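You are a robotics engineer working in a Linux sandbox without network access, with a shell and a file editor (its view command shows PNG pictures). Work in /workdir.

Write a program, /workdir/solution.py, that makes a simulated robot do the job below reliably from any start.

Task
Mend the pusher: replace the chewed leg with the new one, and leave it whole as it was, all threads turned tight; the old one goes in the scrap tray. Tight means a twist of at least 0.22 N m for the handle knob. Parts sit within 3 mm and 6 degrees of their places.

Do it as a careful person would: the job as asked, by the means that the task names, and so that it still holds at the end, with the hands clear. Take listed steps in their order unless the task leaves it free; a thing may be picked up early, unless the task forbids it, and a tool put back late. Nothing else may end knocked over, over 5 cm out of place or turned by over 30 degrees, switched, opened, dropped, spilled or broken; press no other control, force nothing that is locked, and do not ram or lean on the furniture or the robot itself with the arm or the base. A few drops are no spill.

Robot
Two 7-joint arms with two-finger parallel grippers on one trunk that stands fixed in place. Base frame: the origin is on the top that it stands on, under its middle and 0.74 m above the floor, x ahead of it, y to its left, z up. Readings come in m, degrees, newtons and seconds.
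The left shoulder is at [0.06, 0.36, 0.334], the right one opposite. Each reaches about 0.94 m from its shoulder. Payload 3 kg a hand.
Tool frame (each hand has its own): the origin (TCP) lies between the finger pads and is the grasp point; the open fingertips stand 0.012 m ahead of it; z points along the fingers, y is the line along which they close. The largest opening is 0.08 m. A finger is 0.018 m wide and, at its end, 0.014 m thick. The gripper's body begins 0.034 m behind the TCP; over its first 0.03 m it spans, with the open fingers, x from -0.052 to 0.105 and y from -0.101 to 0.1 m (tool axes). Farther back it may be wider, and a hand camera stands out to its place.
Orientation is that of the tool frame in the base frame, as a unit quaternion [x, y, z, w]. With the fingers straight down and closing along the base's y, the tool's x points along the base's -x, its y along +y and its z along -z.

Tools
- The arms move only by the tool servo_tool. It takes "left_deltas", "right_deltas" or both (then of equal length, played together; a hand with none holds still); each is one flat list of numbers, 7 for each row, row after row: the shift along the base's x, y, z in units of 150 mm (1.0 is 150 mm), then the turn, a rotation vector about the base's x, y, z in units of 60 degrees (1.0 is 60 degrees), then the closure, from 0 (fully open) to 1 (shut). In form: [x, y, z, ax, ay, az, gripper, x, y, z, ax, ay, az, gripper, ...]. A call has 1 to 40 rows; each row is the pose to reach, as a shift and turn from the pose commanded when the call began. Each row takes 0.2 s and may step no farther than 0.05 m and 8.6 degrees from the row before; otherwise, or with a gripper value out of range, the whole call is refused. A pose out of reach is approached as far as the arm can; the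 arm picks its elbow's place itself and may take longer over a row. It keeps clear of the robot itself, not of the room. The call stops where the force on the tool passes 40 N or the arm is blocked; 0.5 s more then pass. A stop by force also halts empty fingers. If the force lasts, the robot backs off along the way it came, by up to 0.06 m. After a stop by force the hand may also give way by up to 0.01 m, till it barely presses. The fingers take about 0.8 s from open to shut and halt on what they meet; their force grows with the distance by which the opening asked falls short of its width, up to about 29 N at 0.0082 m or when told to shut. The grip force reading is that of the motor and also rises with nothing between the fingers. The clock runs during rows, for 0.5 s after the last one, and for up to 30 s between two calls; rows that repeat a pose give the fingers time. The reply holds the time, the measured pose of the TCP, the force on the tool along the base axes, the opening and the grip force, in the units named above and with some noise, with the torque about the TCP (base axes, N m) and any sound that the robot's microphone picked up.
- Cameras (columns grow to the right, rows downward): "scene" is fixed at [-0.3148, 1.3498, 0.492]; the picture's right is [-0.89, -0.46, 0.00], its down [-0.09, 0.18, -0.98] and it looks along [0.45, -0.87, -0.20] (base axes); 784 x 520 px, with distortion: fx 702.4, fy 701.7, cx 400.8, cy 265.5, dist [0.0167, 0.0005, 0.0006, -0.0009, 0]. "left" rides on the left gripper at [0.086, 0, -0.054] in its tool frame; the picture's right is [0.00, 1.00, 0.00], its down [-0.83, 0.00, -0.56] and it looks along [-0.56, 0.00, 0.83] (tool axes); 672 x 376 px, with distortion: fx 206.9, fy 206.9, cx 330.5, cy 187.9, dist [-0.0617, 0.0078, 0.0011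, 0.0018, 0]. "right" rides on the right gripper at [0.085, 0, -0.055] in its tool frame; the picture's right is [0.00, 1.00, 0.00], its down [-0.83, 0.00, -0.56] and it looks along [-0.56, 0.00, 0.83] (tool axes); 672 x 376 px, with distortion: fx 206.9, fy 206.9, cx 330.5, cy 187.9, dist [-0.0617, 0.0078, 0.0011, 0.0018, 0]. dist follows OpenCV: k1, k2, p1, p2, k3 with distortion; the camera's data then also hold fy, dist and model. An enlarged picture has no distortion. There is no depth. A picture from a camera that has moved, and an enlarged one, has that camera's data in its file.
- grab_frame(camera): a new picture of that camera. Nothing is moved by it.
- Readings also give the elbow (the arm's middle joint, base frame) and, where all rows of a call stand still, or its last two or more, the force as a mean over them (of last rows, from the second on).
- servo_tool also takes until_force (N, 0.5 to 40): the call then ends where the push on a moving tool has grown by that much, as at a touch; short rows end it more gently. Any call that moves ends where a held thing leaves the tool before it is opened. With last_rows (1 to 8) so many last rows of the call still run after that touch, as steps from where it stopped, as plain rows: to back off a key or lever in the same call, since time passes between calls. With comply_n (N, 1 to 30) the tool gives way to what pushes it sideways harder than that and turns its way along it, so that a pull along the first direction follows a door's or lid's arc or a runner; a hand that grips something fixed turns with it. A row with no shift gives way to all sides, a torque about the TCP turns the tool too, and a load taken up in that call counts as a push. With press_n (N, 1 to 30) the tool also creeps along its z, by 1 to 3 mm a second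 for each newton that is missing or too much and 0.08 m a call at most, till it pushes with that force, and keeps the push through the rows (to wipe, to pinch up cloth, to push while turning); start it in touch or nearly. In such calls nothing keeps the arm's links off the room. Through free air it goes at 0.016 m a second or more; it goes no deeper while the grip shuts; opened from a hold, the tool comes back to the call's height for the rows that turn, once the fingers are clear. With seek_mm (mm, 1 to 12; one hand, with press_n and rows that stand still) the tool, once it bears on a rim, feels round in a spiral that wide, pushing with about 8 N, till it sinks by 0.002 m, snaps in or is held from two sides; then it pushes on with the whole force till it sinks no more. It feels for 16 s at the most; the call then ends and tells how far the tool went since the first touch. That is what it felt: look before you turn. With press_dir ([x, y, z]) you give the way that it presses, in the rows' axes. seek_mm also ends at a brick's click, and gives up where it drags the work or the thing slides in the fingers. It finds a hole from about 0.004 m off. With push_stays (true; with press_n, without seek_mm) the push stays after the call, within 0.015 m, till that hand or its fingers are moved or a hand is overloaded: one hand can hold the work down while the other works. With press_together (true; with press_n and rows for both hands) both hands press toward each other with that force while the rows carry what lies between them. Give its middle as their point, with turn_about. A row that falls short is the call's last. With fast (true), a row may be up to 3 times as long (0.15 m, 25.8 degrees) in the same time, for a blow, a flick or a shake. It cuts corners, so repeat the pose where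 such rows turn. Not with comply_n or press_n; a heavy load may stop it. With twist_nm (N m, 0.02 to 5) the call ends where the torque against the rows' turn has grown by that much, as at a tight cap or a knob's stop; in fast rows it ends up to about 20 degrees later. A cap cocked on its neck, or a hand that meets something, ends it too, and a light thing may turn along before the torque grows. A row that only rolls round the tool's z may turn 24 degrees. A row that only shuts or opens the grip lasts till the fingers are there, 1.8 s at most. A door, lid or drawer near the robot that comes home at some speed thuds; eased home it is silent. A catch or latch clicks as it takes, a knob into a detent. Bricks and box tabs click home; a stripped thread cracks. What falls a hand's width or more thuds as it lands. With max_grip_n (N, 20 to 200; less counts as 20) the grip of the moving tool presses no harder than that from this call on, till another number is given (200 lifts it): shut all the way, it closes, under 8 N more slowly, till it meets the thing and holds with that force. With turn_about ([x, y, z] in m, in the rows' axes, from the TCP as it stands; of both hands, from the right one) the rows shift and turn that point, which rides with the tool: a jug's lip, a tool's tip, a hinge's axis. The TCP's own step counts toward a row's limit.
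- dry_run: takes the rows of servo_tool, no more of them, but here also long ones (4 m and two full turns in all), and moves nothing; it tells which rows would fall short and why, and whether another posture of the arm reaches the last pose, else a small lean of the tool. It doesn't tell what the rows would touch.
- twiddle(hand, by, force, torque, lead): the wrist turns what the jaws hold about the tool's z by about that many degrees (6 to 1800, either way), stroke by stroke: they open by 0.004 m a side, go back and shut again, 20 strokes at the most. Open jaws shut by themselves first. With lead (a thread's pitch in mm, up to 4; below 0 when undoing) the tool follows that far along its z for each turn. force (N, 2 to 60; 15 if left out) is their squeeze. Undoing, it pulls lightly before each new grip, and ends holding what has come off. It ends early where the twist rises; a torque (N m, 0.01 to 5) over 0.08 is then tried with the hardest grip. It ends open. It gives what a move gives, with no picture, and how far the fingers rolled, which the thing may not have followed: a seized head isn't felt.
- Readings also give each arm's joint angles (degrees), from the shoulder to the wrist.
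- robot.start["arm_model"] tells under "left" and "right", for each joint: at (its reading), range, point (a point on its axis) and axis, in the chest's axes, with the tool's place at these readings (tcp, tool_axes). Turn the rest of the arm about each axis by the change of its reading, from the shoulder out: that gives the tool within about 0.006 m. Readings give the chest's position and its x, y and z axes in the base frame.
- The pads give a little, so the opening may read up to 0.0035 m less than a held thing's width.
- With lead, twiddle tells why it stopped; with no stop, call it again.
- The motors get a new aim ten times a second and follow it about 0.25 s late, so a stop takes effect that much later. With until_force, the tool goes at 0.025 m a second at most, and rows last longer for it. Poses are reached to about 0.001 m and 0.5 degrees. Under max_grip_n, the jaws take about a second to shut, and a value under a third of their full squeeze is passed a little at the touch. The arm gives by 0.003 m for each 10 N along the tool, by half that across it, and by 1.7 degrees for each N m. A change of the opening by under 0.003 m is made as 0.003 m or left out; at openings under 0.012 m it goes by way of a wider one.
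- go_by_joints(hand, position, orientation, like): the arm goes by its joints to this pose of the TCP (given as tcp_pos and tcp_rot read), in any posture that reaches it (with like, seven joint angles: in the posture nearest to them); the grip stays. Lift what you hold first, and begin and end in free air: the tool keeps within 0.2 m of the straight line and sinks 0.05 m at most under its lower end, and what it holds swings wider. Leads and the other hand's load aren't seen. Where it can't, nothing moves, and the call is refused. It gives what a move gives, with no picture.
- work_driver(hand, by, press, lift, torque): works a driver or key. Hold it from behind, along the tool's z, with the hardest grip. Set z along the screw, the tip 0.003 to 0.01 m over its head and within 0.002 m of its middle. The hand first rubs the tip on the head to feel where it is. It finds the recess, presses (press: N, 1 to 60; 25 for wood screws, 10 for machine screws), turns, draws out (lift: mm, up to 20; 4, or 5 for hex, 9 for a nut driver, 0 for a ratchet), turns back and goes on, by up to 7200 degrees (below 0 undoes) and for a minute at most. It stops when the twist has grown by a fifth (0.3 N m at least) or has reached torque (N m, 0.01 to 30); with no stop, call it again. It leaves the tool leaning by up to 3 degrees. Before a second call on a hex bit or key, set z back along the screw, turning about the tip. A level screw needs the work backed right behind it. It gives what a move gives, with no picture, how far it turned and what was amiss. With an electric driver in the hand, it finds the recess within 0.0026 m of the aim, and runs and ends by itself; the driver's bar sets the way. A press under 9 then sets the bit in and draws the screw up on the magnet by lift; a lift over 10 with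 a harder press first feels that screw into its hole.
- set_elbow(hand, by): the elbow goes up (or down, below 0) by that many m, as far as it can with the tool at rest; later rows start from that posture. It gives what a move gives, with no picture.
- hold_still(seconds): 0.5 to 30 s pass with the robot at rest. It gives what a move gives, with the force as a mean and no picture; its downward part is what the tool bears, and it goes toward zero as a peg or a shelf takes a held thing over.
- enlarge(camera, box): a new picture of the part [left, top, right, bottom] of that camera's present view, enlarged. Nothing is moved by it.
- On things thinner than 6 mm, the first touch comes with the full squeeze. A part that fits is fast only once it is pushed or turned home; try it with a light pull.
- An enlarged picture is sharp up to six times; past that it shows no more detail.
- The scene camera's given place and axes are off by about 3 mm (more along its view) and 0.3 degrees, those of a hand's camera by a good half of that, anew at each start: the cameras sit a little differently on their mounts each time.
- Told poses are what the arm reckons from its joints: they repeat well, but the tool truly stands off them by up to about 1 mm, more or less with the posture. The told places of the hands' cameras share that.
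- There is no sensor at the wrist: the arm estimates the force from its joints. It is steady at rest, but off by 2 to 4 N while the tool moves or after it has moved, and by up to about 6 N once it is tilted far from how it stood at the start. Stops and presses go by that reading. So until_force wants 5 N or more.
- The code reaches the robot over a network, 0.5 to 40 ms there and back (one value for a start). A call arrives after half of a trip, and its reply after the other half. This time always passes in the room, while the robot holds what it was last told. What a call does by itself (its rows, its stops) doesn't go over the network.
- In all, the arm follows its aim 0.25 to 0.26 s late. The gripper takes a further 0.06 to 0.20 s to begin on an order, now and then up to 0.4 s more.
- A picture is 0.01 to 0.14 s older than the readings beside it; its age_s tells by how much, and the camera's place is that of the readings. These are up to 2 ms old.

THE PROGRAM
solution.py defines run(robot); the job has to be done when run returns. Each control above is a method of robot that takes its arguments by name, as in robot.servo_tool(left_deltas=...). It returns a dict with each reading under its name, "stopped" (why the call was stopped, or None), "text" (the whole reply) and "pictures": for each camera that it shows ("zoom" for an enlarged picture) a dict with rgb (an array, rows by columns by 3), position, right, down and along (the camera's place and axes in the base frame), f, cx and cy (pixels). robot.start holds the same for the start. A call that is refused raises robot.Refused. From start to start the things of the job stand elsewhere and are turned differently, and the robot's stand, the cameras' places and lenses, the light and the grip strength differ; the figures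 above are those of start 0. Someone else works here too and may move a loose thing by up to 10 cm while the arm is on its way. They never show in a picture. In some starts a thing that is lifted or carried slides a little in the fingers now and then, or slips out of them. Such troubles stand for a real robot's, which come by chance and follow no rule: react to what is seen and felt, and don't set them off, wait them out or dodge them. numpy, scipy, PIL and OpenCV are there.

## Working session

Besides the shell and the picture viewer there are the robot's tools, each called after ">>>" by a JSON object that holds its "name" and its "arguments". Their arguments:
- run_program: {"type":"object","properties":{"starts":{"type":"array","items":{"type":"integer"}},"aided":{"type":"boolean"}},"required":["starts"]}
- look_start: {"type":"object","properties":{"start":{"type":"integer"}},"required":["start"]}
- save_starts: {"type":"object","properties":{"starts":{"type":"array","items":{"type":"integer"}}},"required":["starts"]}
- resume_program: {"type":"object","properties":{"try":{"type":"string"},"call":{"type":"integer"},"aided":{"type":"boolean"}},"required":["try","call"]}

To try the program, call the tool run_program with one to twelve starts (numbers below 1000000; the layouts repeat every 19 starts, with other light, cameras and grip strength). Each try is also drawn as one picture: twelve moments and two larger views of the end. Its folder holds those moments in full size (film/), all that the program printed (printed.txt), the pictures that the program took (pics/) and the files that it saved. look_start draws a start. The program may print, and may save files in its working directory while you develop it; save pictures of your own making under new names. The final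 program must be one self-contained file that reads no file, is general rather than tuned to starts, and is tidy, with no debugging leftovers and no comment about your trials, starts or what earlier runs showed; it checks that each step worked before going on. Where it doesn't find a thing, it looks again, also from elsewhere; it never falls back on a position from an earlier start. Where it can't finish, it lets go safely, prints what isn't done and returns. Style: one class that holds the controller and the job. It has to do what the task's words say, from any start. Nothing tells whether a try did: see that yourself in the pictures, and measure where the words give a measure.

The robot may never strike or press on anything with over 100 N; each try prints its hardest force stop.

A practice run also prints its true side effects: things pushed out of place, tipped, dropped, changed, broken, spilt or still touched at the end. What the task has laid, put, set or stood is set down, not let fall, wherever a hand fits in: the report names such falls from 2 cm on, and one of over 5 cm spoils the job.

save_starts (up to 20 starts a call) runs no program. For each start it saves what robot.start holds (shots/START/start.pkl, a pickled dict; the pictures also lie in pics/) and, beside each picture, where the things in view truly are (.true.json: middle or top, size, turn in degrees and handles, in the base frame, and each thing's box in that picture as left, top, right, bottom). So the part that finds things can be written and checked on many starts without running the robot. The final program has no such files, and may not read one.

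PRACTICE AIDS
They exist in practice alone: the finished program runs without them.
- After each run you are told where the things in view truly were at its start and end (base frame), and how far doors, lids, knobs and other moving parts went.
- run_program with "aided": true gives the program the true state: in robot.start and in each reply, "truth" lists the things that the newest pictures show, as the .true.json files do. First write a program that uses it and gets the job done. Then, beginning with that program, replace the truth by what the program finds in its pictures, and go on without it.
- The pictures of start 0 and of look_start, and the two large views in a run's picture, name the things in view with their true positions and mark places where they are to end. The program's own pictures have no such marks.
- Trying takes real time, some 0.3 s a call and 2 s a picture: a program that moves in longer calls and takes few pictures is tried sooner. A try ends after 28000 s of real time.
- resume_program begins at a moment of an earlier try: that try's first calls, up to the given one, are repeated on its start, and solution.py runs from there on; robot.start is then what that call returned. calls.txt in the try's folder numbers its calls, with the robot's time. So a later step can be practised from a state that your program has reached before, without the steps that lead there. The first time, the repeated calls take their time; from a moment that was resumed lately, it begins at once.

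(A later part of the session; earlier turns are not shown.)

```bash
cd /workdir && ls
```

```text
base.py
e1.py
e2.py
e3.py
e4.py
e5.py
e6.py
e7.py
e8.py
e9.py
lay.py
mont.py
pics
pr.sh
runs
shots
solution.py
start0
tmp
```

```bash
cd /workdir && cat base.py && cat e9.py && cat lay.py && python lay.py && cat mont.py pr.sh
```

```text
import numpy as np, cv2, pickle
from scipy.spatial.transform import Rotation as Rot
np.set_printoptions(precision=4, suppress=True, linewidth=160)
def down(yaw):
    """tool z down, tool x along yaw (deg)"""
    a=np.radians(yaw); x=np.array([np.cos(a),np.sin(a),0]); z=np.array([0,0,-1.])
    return np.column_stack([x,np.cross(z,x),z])
class B:
    def __init__(s,robot):
        s.r=robot; s.last=robot.start; s.grip={'left':0.,'right':0.}
        for h in s.grip: s.grip[h]=float(np.clip(1-s.last[h+'_finger_gap']/0.08,0,1))
    def call(s,name,**k):
        r=getattr(s.r,name)(**k)
        if 'left_tcp_pos' in r: s.last=r
        return r
    def pose(s,h): return np.array(s.last[h+'_tcp_pos']),Rot.from_quat(s.last[h+'_tcp_rot']).as_matrix()
    def show(s,h,tag=''):
        p,R=s.pose(h); l=s.last
        print(tag,'t',l['time_s'],p,'yaw %.2f'%np.degrees(np.arctan2(R[1,0],R[0,0])),'z',R[:,2],'F',l[h+'_contact_force'],'T',l[h+'_ft_torque'],'gap',l[h+'_finger_gap'],l[h+'_grip_force'],'q',l[h+'_joint angles'],l['stopped'])
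    def rel(s,h,d=(0,0,0),rv=(0,0,0),g=None,step=0.04,ang=8,hold=0,**k):
        d=np.array(d,float); rv=np.array(rv,float)
        if g is not None: s.grip[h]=g
        n=max(1,int(np.ceil(np.linalg.norm(d)/step)),int(np.ceil(np.linalg.norm(rv)/ang)))
        rows=[]
        for i in list(range(1,n+1))+[n]*hold:
            rows+=list(d*i/n/0.15)+list(rv*i/n/60)+[s.grip[h]]
        return s.call('servo_tool',**{h+'_deltas':[float(x) for x in rows]},**k)
    def move(s,h,p,R=None,**k):
        p0,R0=s.pose(h)
        rv=np.zeros(3) if R is None else Rot.from_matrix(R@R0.T).as_rotvec(degrees=True)
        return s.rel(h,np.array(p)-p0,rv,**k)
    def truth(s,r=None):
        t=(r or s.last)['truth']
        return t['things'] if isinstance(t,dict) else t
    def tell(s,names=('pusher sole','handle knob')):
        r=s.call('grab_frame',camera='scene')
        for t in s.truth(r):
            if t['name'] in names: print('   ',t['name'],t['centre'],t['yaw'],t.get('tilt'),t['foot_top_z'])
        return r
def rowsz(b,h,lst,**k):
    rows=[]
    for dz,a,g in lst: rows+=[0,0,dz/0.15,0,0,a/60,g]
    b.grip[h]=lst[-1][2]
    return b.call('servo_tool',**{h+'_deltas':[float(x) for x in rows]},**k)
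def tz(b,h,n=8):
    v=np.array([b.call('hold_still',seconds=0.5)[h+'_ft_torque'] for i in range(n)])
    return '%.3f+-%.3f'%(v[:,2].mean(),v[:,2].std())

def st(b,h):
    T=b.truth(b.call('grab_frame',camera='scene')); p,R=b.pose(h)
    s=[t for t in T if t['name']=='pusher sole'][0]; k=[t for t in T if t['name']=='handle knob' and t['centre'][0]>0.38][0]
    b.k=np.array(s['centre'])*[1,1,0]-0.098*np.array([np.cos(np.radians(s['yaw'])),np.sin(np.radians(s['yaw'])),0]); b.y=s['yaw']+180
    return 'z %.4f hand %.0f sole %.0f rel %.0f'%(p[2],np.degrees(np.arctan2(R[1,0],R[0,0])),s['yaw'],(k['yaw']-s['yaw'])%360)
def run(robot):
    b=B(robot); h='left'; b.grip['left']=1
    b.k=np.array([0.4305,0.1253,0]); b.y=47
    r=rowsz(b,h,[(0,-14*j,1) for j in range(1,7)])
    b.rel(h,g=0.4)
    b.move(h,b.k+[0,0,0.103]); b.rel(h,rv=(0,0,120),ang=24)
    def stroke(sign,z,P,G,tw,n=18):
        k=b.k.copy()
        b.move(h,b.pose(h)[0]*[1,1,0]+[0,0,0.09]);b.move(h,k+[0,0,0.09],down(b.y-sign*36)); b.move(h,k+[0,0,z],down(b.y-sign*36)); b.rel(h,g=1,max_grip_n=G)
        r=rowsz(b,h,[(0,0,1)]*6,press_n=P); f=r[h+'_contact_force'][2]; z1=b.pose(h)[0][2]
        r=rowsz(b,h,[(0,sign*72*j/n,1) for j in range(1,n+1)],press_n=P,**({'twist_nm':tw} if tw else {}))
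        print(sign,z,P,G,tw,'| F',f,'z',z1,'|',st(b,h),'T',r[h+'_ft_torque'][2],'F',r[h+'_contact_force'][2],r[h+'_finger_gap'],r[h+'_grip_force'],str(r['stopped'])[:18])
        b.rel(h,g=0.4)
    for z,P,G,tw in ((0.083,18,22,0.45),(0.083,25,200,0.5),(0.083,18,200,0.45),(0.083,25,22,0.5)):
        stroke(-1,z,P,G,tw); stroke(-1,z,P,G,tw)
        stroke(1,z,P,G,None)
import json,pickle,numpy as np
for s in range(19):
    d=pickle.load(open(f'shots/{s}/start.pkl','rb'))
    print('==',s,'L',d['left_tcp_pos'],d['left_tcp_rot'],'R',d['right_tcp_pos'],d['right_tcp_rot'],'scene',d['pictures']['scene']['position'], d['chest position'])
    seen={}
    for c in ('scene','left','right'):
        for t in json.load(open(f'shots/{s}/pics/000_{c}.true.json'))['things']:
            k=(t['name'],tuple(t.get('centre',t.get('top'))))
            seen.setdefault(k,[t,[]])[1].append(c[0])
    oth=set()
    for k,(t,c) in sorted(seen.items()):
        if k[0] in('pusher sole','leg','chewed leg','scrap tray','pusher leaflet'):
            print('   ',k[0],list(k[1]),t['size'],t['yaw'],''.join(c))
        else: oth.add(k[0])
    print('    ',oth-{'riser','pusher handle','handle knob','scrap'})
== 0 L [0.5081, 0.2354, 0.2618] [0.0, 1.0, 0.0, 0.001] R [0.6747, -0.1752, 0.3419] [0.0, 1.0, 0.0, 0.0] scene [-0.3148  1.3498  0.492 ] [-0.0, -0.0, 0.334]
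    chewed leg [0.329, 0.067, 0.022] [0.22, 0.023, 0.043] -37.0 slr
    leg [0.125, -0.07, 0.022] [0.22, 0.023, 0.043] 67.0 slr
    leg [0.35, 0.095, 0.022] [0.22, 0.023, 0.043] 143.0 slr
    pusher leaflet [0.621, 0.083, 0.133] [0.42, 0.193, 0.265] -92.0 slr
    pusher sole [0.34, 0.081, 0.039] [0.24, 0.032, 0.077] -37.0 slr
    scrap tray [0.455, -0.17, 0.015] [0.27, 0.085, 0.03] -90.0 slr
     {'clamp knob', 'feather'}
== 1 L [0.433, 0.5139, 0.3497] [0.0, 1.0, 0.0, 0.0] R [0.4846, 0.0258, 0.2807] [0.0, 1.0, 0.0, 0.0] scene [-0.0231 -0.1516  1.0813] [-0.0002, 0.0, 0.3341]
    chewed leg [0.211, 0.21, 0.022] [0.22, 0.023, 0.043] -91.0 slr
    leg [0.013, -0.114, 0.022] [0.22, 0.023, 0.043] 10.0 slr
    leg [0.246, 0.21, 0.022] [0.22, 0.023, 0.043] 89.0 slr
    pusher leaflet [0.51, 0.03, 0.133] [0.42, 0.193, 0.265] -90.0 slr
    pusher sole [0.229, 0.21, 0.039] [0.24, 0.032, 0.077] -91.0 slr
    scrap tray [0.312, -0.176, 0.015] [0.27, 0.085, 0.03] -98.0 slr
     {'clamp knob', 'feather', 'spacer'}
== 2 L [0.5018, 0.2476, 0.2839] [0.0, 1.0, 0.0, 0.0] R [0.506, -0.2725, 0.2825] [0.0, 1.0, 0.0, 0.0] scene [0.0811 0.126  0.9964] [-0.0001, 0.0001, 0.3338]
    chewed leg [0.216, 0.023, 0.022] [0.22, 0.023, 0.043] -34.0 slr
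    leg [0.219, -0.221, 0.022] [0.22, 0.023, 0.043] -13.0 slr
    leg [0.236, 0.052, 0.022] [0.22, 0.023, 0.043] 146.0 slr
    pusher leaflet [0.571, 0.06, 0.133] [0.42, 0.193, 0.265] -89.0 slr
    pusher sole [0.226, 0.037, 0.039] [0.24, 0.032, 0.077] -34.0 slr
    scrap tray [0.405, -0.17, 0.015] [0.27, 0.085, 0.03] -90.0 slr
     {'clamp knob', 'feather', 'spacer'}
== 3 L [0.6313, 0.2349, 0.2854] [-0.001, 1.0, 0.0, 0.0] R [0.4677, -0.2263, 0.2995] [-0.001, 1.0, 0.0, 0.0] scene [0.1264 0.0256 1.0639] [-0.0001, 0.0, 0.334]
    chewed leg [0.155, -0.024, 0.022] [0.22, 0.023, 0.043] -106.0 slr
    leg [0.189, -0.034, 0.022] [0.22, 0.023, 0.043] 74.0 slr
    leg [0.358, -0.131, 0.022] [0.22, 0.023, 0.043] -83.0 slr
    pusher leaflet [0.634, 0.05, 0.133] [0.42, 0.193, 0.265] -90.0 slr
    pusher sole [0.172, -0.029, 0.039] [0.24, 0.032, 0.077] -106.0 slr
    scrap tray [0.406, 0.144, 0.015] [0.27, 0.085, 0.03] 54.0 slr
     {'clamp knob', 'feather'}
== 4 L [0.53, 0.3711, 0.323] [0.0, 1.0, 0.0, 0.0] R [0.5466, -0.0124, 0.3109] [-0.001, 1.0, 0.002, 0.001] scene [ 0.1169 -0.838   0.3105] [-0.0, 0.0, 0.3342]
    chewed leg [0.239, 0.127, 0.022] [0.22, 0.023, 0.043] -39.0 slr
    leg [0.264, -0.063, 0.022] [0.22, 0.023, 0.043] -166.0 slr
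    pusher leaflet [0.617, 0.001, 0.133] [0.42, 0.193, 0.265] -91.0 slr
    pusher sole [0.25, 0.141, 0.039] [0.24, 0.032, 0.077] -39.0 slr
    scrap tray [0.455, -0.17, 0.015] [0.27, 0.085, 0.03] -90.0 slr
     {'clamp knob', 'feather', 'spacer'}
== 5 L [0.5499, 0.3862, 0.3083] [-0.001, 1.0, 0.0, 0.0] R [0.6507, -0.1243, 0.3033] [0.0, 1.0, 0.0, 0.001] scene [0.066  0.8814 0.3212] [0.0001, -0.0001, 0.334]
    chewed leg [0.311, 0.12, 0.022] [0.22, 0.023, 0.043] -161.0 slr
    leg [0.171, -0.181, 0.022] [0.22, 0.023, 0.043] -176.0 slr
    pusher leaflet [0.614, 0.093, 0.133] [0.42, 0.193, 0.265] -89.0 slr
    pusher sole [0.317, 0.103, 0.039] [0.24, 0.032, 0.077] -161.0 slr
    scrap tray [0.455, -0.17, 0.015] [0.27, 0.085, 0.03] -90.0 slr
     {'clamp knob', 'feather', 'spacer'}
== 6 L [0.4587, 0.4388, 0.3616] [-0.001, 1.0, 0.0, 0.0] R [0.536, 0.0147, 0.3491] [0.0, 1.0, 0.0, 0.0] scene [-0.3599  1.0447  0.4777] [-0.0, -0.0, 0.334]
    chewed leg [0.41, 0.22, 0.022] [0.22, 0.023, 0.043] -120.0 slr
    leg [0.307, -0.243, 0.022] [0.22, 0.023, 0.043] -87.0 slr
    leg [0.44, 0.203, 0.022] [0.22, 0.023, 0.043] 60.0 slr
    pusher leaflet [0.624, 0.095, 0.133] [0.42, 0.193, 0.265] -89.0 slr
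    pusher sole [0.425, 0.211, 0.039] [0.24, 0.032, 0.077] -120.0 slr
    scrap tray [0.455, -0.12, 0.015] [0.27, 0.085, 0.03] -90.0 slr
     {'clamp knob', 'feather', 'spacer'}
== 7 L [0.578, 0.1186, 0.3457] [0.0, 1.0, 0.0, 0.0] R [0.5283, -0.4011, 0.2645] [-0.001, 1.0, -0.001, 0.0] scene [ 0.1165 -0.1646  1.045 ] [0.0001, -0.0002, 0.3338]
    chewed leg [0.228, -0.054, 0.022] [0.22, 0.023, 0.043] -124.0 slr
    leg [0.257, -0.074, 0.022] [0.22, 0.023, 0.043] 56.0 slr
    leg [0.368, -0.287, 0.022] [0.22, 0.023, 0.043] -142.0 slr
    pusher leaflet [0.624, 0.04, 0.133] [0.42, 0.193, 0.265] -89.0 slr
    pusher sole [0.243, -0.064, 0.039] [0.24, 0.032, 0.077] -124.0 slr
    scrap tray [0.452, -0.008, 0.015] [0.27, 0.085, 0.03] 88.0 slr
     set()
== 8 L [0.5505, 0.2624, 0.2582] [0.0, 1.0, 0.0, 0.0] R [0.5448, -0.1279, 0.3031] [0.0, 1.0, 0.0, 0.0] scene [-0.1055  0.035   1.2958] [-0.0001, 0.0001, 0.3341]
    chewed leg [0.322, 0.085, 0.022] [0.22, 0.023, 0.043] -52.0 slr
    leg [0.275, -0.233, 0.022] [0.22, 0.023, 0.043] -96.0 slr
    leg [0.35, 0.107, 0.022] [0.22, 0.023, 0.043] 128.0 slr
    pusher leaflet [0.566, 0.002, 0.133] [0.42, 0.193, 0.265] -88.0 slr
    pusher sole [0.336, 0.096, 0.039] [0.24, 0.032, 0.077] -52.0 slr
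    scrap tray [0.405, -0.22, 0.015] [0.27, 0.085, 0.03] -90.0 slr
     {'clamp knob', 'feather', 'spacer'}
== 9 L [0.5521, -0.04, 0.3292] [0.0, 1.0, 0.0, 0.0] R [0.4117, -0.5507, 0.2815] [-0.002, 1.0, -0.002, -0.001] scene [-0.7412  1.7376  0.6858] [-0.0001, 0.0001, 0.3338]
    chewed leg [0.114, -0.17, 0.022] [0.22, 0.023, 0.043] -68.0 slr
    leg [0.147, -0.157, 0.022] [0.22, 0.023, 0.043] 112.0 slr
    leg [0.274, -0.21, 0.022] [0.22, 0.023, 0.043] 101.0 slr
    pusher leaflet [0.534, 0.1, 0.133] [0.42, 0.193, 0.265] -90.0 slr
    pusher sole [0.13, -0.163, 0.039] [0.24, 0.032, 0.077] -68.0 slr
    scrap tray [0.282, 0.029, 0.015] [0.27, 0.085, 0.03] 172.0 slr
     set()
== 10 L [0.5511, 0.2066, 0.3163] [0.0, 1.0, 0.0, 0.0] R [0.4742, -0.2237, 0.3288] [0.0, 1.0, 0.0, 0.0] scene [-0.0073 -0.164   0.9982] [-0.0, 0.0001, 0.3339]
    chewed leg [0.212, 0.081, 0.022] [0.22, 0.023, 0.043] -117.0 slr
    leg [0.193, -0.094, 0.022] [0.22, 0.023, 0.043] 173.0 slr
    leg [0.243, 0.065, 0.022] [0.22, 0.023, 0.043] 63.0 slr
    pusher leaflet [0.562, 0.125, 0.133] [0.42, 0.193, 0.265] -94.0 slr
    pusher sole [0.227, 0.073, 0.039] [0.24, 0.032, 0.077] -117.0 slr
    scrap tray [0.301, -0.27, 0.015] [0.27, 0.085, 0.03] -166.0 slr
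     {'clamp knob', 'feather'}
== 11 L [0.5432, 0.3961, 0.2568] [-0.003, 1.0, 0.0, 0.0] R [0.6309, -0.1098, 0.3386] [0.0, 1.0, 0.001, 0.001] scene [0.0449 0.1005 1.0687] [-0.0, 0.0, 0.3339]
    chewed leg [0.213, 0.087, 0.022] [0.22, 0.023, 0.043] -164.0 slr
    leg [0.222, 0.053, 0.022] [0.22, 0.023, 0.043] 16.0 slr
    leg [0.23, -0.182, 0.022] [0.22, 0.023, 0.043] -37.0 slr
    pusher leaflet [0.568, 0.023, 0.133] [0.42, 0.193, 0.265] -92.0 slr
    pusher sole [0.217, 0.07, 0.039] [0.24, 0.032, 0.077] -164.0 slr
     {'clamp knob', 'feather', 'spacer'}
== 12 L [0.4755, 0.4747, 0.3461] [0.0, 1.0, 0.0, 0.0] R [0.6157, -0.0811, 0.2828] [0.0, 1.0, 0.0, 0.0] scene [ 0.0177 -0.0087  1.0615] [-0.0, 0.0, 0.3338]
    chewed leg [0.244, 0.131, 0.022] [0.22, 0.023, 0.043] -150.0 slr
    leg [0.262, 0.1, 0.022] [0.22, 0.023, 0.043] 30.0 slr
    leg [0.283, -0.266, 0.022] [0.22, 0.023, 0.043] 170.0 slr
    pusher leaflet [0.545, -0.018, 0.133] [0.42, 0.193, 0.265] -89.0 slr
    pusher sole [0.253, 0.115, 0.039] [0.24, 0.032, 0.077] -150.0 slr
     {'clamp knob', 'feather', 'spacer'}
== 13 L [0.5188, 0.2081, 0.3455] [0.0, 1.0, 0.0, 0.0] R [0.5686, -0.2795, 0.2805] [0.0, 1.0, 0.0, 0.0] scene [0.0732 0.6598 0.5241] [-0.0, 0.0001, 0.3339]
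    chewed leg [0.35, 0.063, 0.022] [0.22, 0.023, 0.043] -132.0 slr
    leg [0.129, -0.098, 0.022] [0.22, 0.023, 0.043] 168.0 slr
    leg [0.377, 0.04, 0.022] [0.22, 0.023, 0.043] 48.0 slr
    pusher leaflet [0.58, 0.022, 0.133] [0.42, 0.193, 0.265] -90.0 slr
    pusher sole [0.363, 0.052, 0.039] [0.24, 0.032, 0.077] -132.0 slr
    scrap tray [0.32, -0.352, 0.015] [0.27, 0.085, 0.03] 94.0 slr
     {'clamp knob'}
== 14 L [0.4882, 0.4087, 0.2569] [0.0, 1.0, 0.0, 0.0] R [0.5692, -0.0278, 0.2971] [0.0, 1.0, 0.0, 0.0] scene [0.073  0.8683 0.3254] [-0.0002, -0.0001, 0.3342]
    chewed leg [0.279, 0.13, 0.022] [0.22, 0.023, 0.043] -45.0 slr
    leg [0.304, 0.155, 0.022] [0.22, 0.023, 0.043] 135.0 slr
    pusher leaflet [0.577, 0.134, 0.133] [0.42, 0.193, 0.265] -90.0 slr
    pusher sole [0.291, 0.143, 0.039] [0.24, 0.032, 0.077] -45.0 slr
    scrap tray [0.405, -0.12, 0.015] [0.27, 0.085, 0.03] -90.0 slr
     {'clamp knob', 'spacer'}
== 15 L [0.2958, 0.4577, 0.3485] [0.0, 1.0, -0.001, 0.0] R [0.5815, 0.0833, 0.3378] [0.0, 1.0, 0.0, 0.0] scene [-0.071  -0.0161  1.0434] [0.0, -0.0001, 0.334]
    chewed leg [0.198, 0.205, 0.022] [0.22, 0.023, 0.043] -84.0 slr
    leg [0.233, 0.208, 0.022] [0.22, 0.023, 0.043] 96.0 slr
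    leg [0.386, 0.063, 0.022] [0.22, 0.023, 0.043] 9.0 slr
    pusher leaflet [0.624, 0.043, 0.133] [0.42, 0.193, 0.265] -89.0 slr
    pusher sole [0.216, 0.207, 0.039] [0.24, 0.032, 0.077] -84.0 slr
     {'feather'}
== 16 L [0.4729, 0.3831, 0.3612] [-0.001, 1.0, 0.0, 0.001] R [0.4798, -0.0715, 0.3617] [-0.001, 1.0, 0.0, 0.0] scene [-0.2099  1.1478  0.4883] [0.0, 0.0, 0.3341]
    chewed leg [0.343, 0.122, 0.022] [0.22, 0.023, 0.043] -96.0 slr
    leg [0.288, -0.356, 0.022] [0.22, 0.023, 0.043] 55.0 slr
    leg [0.378, 0.118, 0.022] [0.22, 0.023, 0.043] 84.0 slr
    pusher leaflet [0.559, -0.104, 0.133] [0.42, 0.193, 0.265] -89.0 slr
    pusher sole [0.361, 0.12, 0.039] [0.24, 0.032, 0.077] -96.0 slr
     {'clamp knob', 'feather', 'spacer'}
== 17 L [0.4745, 0.4753, 0.3197] [0.0, 1.0, 0.0, 0.0] R [0.6049, -0.0283, 0.3024] [-0.001, 1.0, 0.0, 0.0] scene [-0.0575  0.0016  1.1188] [-0.0001, -0.0, 0.3339]
    chewed leg [0.231, 0.151, 0.022] [0.22, 0.023, 0.043] -156.0 slr
    leg [0.245, 0.118, 0.022] [0.22, 0.023, 0.043] 24.0 slr
    leg [0.33, -0.374, 0.022] [0.22, 0.023, 0.043] -137.0 slr
    pusher leaflet [0.595, -0.046, 0.133] [0.42, 0.193, 0.265] -87.0 slr
    pusher sole [0.238, 0.134, 0.039] [0.24, 0.032, 0.077] -156.0 slr
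     {'clamp knob', 'feather', 'spacer'}
== 18 L [0.4852, 0.4644, 0.32] [-0.001, 1.0, 0.0, -0.001] R [0.6066, -0.0389, 0.327] [0.0, 1.0, 0.0, 0.0] scene [0.071  0.115  1.0301] [-0.0001, 0.0, 0.3341]
    chewed leg [0.229, 0.12, 0.022] [0.22, 0.023, 0.043] -55.0 slr
    leg [0.14, -0.144, 0.022] [0.22, 0.023, 0.043] 78.0 slr
    leg [0.258, 0.141, 0.022] [0.22, 0.023, 0.043] 125.0 slr
    pusher leaflet [0.584, 0.1, 0.133] [0.42, 0.193, 0.265] -90.0 slr
    pusher sole [0.244, 0.13, 0.039] [0.24, 0.032, 0.077] -55.0 slr
     {'clamp knob', 'feather', 'spacer'}
import sys,glob,cv2,numpy as np
# usage: mont.py out cols width files...
out,cols,w=sys.argv[1],int(sys.argv[2]),int(sys.argv[3])
I=[]
for f in sys.argv[4:]:
    im=cv2.imread(f); s=w/im.shape[1]; im=cv2.resize(im,None,fx=s,fy=s,interpolation=cv2.INTER_AREA if s<1 else cv2.INTER_CUBIC)
    cv2.putText(im,f.split('/')[-1][:-4],(4,16),0,0.5,(0,255,255),1); I.append(im)
h=max(i.shape[0] for i in I)
I=[cv2.copyMakeBorder(i,0,h-i.shape[0],0,w-i.shape[1],0) for i in I]
while len(I)%cols: I.append(np.zeros_like(I[0]))
cv2.imwrite(out,np.vstack([np.hstack(I[r:r+cols]) for r in range(0,len(I),cols)]))
#!/bin/bash
# pr.sh start : print last run's output
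d=$(ls -d runs/*_start$1 | tail -1); echo $d; cut -c1-${2:-220} $d/printed.txt; ls $d/pics | grep png | tr '\n' ' '
```

View /workdir/start0/pics/000_scene.png

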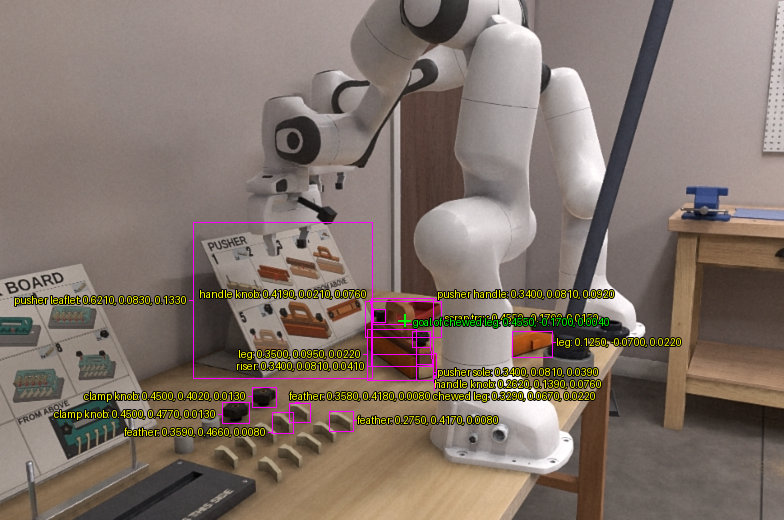

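```bash
cd /workdir && ls runs runs/004_start13/pics runs/005_start13/pics runs/006_start13/pics | grep -v json && python mont.py tmp/m.png 2 672 runs/005_start13/pics/064_*.png runs/005_start13/pics/078_*.png runs/005_start13/pics/088_*.png runs/006_start13/pics/097_*.png runs/006_start13/pics/103_*.png runs/006_start13/pics/107_*.png; cat runs/005_start13/pics/088_left.json; cat shots/0/pics/000_left.true.json | head -c 3000
```

```text
runs:
002_start11
002_start13
002_start14
002_start4
003_start13
004_start13
005_start13
006_start13
007_start13
008_start13
009_start13
010_start13
011_start13
012_start13
013_start13
014_start14
015_start13

runs/004_start13/pics:
000_left.png
000_right.png
000_scene.png
004_left.png
005_zoom.png
008_left.png
009_zoom.png
013_left.png
014_zoom.png
017_scene.png
018_zoom.png
021_scene.png
022_zoom.png
025_scene.png
026_zoom.png
029_scene.png
030_zoom.png

runs/005_start13/pics:
000_left.png
000_right.png
000_scene.png
020_scene.png
023_scene.png
049_scene.png
052_scene.png
064_left.png
066_left.png
067_zoom.png
075_left.png
078_left.png
080_left.png
088_left.png
089_scene.png

runs/006_start13/pics:
092_scene.png
097_left.png
098_zoom.png
099_zoom.png
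103_left.png
106_scene.png
107_left.png
108_zoom.png
110_left.png
111_zoom.png
112_zoom.png
117_scene.png
124_scene.png
130_scene.png
136_scene.png
142_scene.png
148_scene.png
{"position": [0.3063, -0.0126, 0.2052], "right": [-0.7429, 0.6694, -0.0014], "down": [0.5517, 0.6135, 0.5651], "along": [0.3792, 0.419, -0.8251], "f": 206.9, "cx": 330.5, "cy": 187.9, "fy": 206.9, "dist": [-0.0617, 0.0078, 0.0011, 0.0018, 0], "model": "radial", "age_s": 0.035}{"time_s": 0.0, "things": [{"name": "pusher sole", "centre": [0.34, 0.081, 0.039], "size": [0.24, 0.032, 0.077], "yaw": -37.0, "tilt": 0, "foot_top_z": [0.0, 0.077]}, {"name": "leg", "centre": [0.125, -0.07, 0.022], "size": [0.22, 0.023, 0.043], "yaw": 67.0, "tilt": 0, "foot_top_z": [0.0, 0.043]}, {"name": "leg", "centre": [0.35, 0.095, 0.022], "size": [0.22, 0.023, 0.043], "yaw": 143.0, "tilt": 0, "foot_top_z": [0.0, 0.043], "box": [161, -12, 221, 76]}, {"name": "riser", "centre": [0.34, 0.081, 0.041], "size": [0.24, 0.03, 0.026], "yaw": -37.0, "tilt": 0, "foot_top_z": [0.028, 0.054], "box": [151, -10, 183, 77]}, {"name": "pusher handle", "centre": [0.34, 0.081, 0.092], "size": [0.24, 0.03, 0.076], "yaw": -37.0, "tilt": 0, "foot_top_z": [0.054, 0.13], "box": [94, -9, 173, 81]}, {"name": "handle knob", "centre": [0.262, 0.139, 0.076], "size": [0.033, 0.034, 0.025], "yaw": -37.0, "tilt": 0, "foot_top_z": [0.064, 0.089]}, {"name": "handle knob", "centre": [0.419, 0.021, 0.076], "size": [0.033, 0.034, 0.025], "yaw": -37.0, "tilt": 0, "foot_top_z": [0.064, 0.089], "box": [97, 28, 148, 72]}, {"name": "chewed leg", "centre": [0.329, 0.067, 0.022], "size": [0.22, 0.023, 0.043], "yaw": -37.0, "tilt": 0, "foot_top_z": [0.0, 0.043]}, {"name": "scrap", "top": [0.455, -0.17, 0.004], "size": [0.264, 0.079], "yaw": -90.0}, {"name": "pusher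 leaflet", "centre": [0.621, 0.083, 0.133], "size": [0.42, 0.193, 0.265], "yaw": -92.0, "tilt": 0, "foot_top_z": [0.0, 0.265], "box": [-6, 121, 387, 367]}, {"name": "clamp knob", "centre": [0.45, 0.402, 0.013], "size": [0.04, 0.042, 0.025], "yaw": -70.0, "tilt": 0, "foot_top_z": [0.0, 0.025], "box": [439, 59, 477, 95]}, {"name": "feather", "centre": [0.358, 0.418, 0.008], "size": [0.032, 0.049, 0.016], "yaw": -90.0, "tilt": 0, "foot_top_z": [0.0, 0.016], "box": [465, -12, 497, 18]}, {"name": "clamp knob", "centre": [0.45, 0.477, 0.013], "size": [0.04, 0.042, 0.025], "yaw": -90.0, "tilt": 0, "foot_top_z": [0.0, 0.025], "box": [492, 60, 533, 97]}, {"name": "feather", "centre": [0.359, 0.466, 0.008], "size": [0.032, 0.049, 0.016], "yaw": -93.0, "tilt": 0, "foot_top_z": [0.0, 0.016], "box": [502, -10, 537, 21]}, {"name": "feather", "centre": [0.275, 0.417, 0.008], "size": [0.032, 0.049, 0.016], "yaw": -88.0, "tilt": 0, "foot_top_z": [0.0, 0.016]}, {"name": "scrap tray", "centre": [0.455, -0.17, 0.015], "size": [0.27, 0.085, 0.03], "yaw": -90.0, "tilt": 0, "foot_top_z": [0.0, 0.03], "box": [-5, 46, 157, 123]}]}
```

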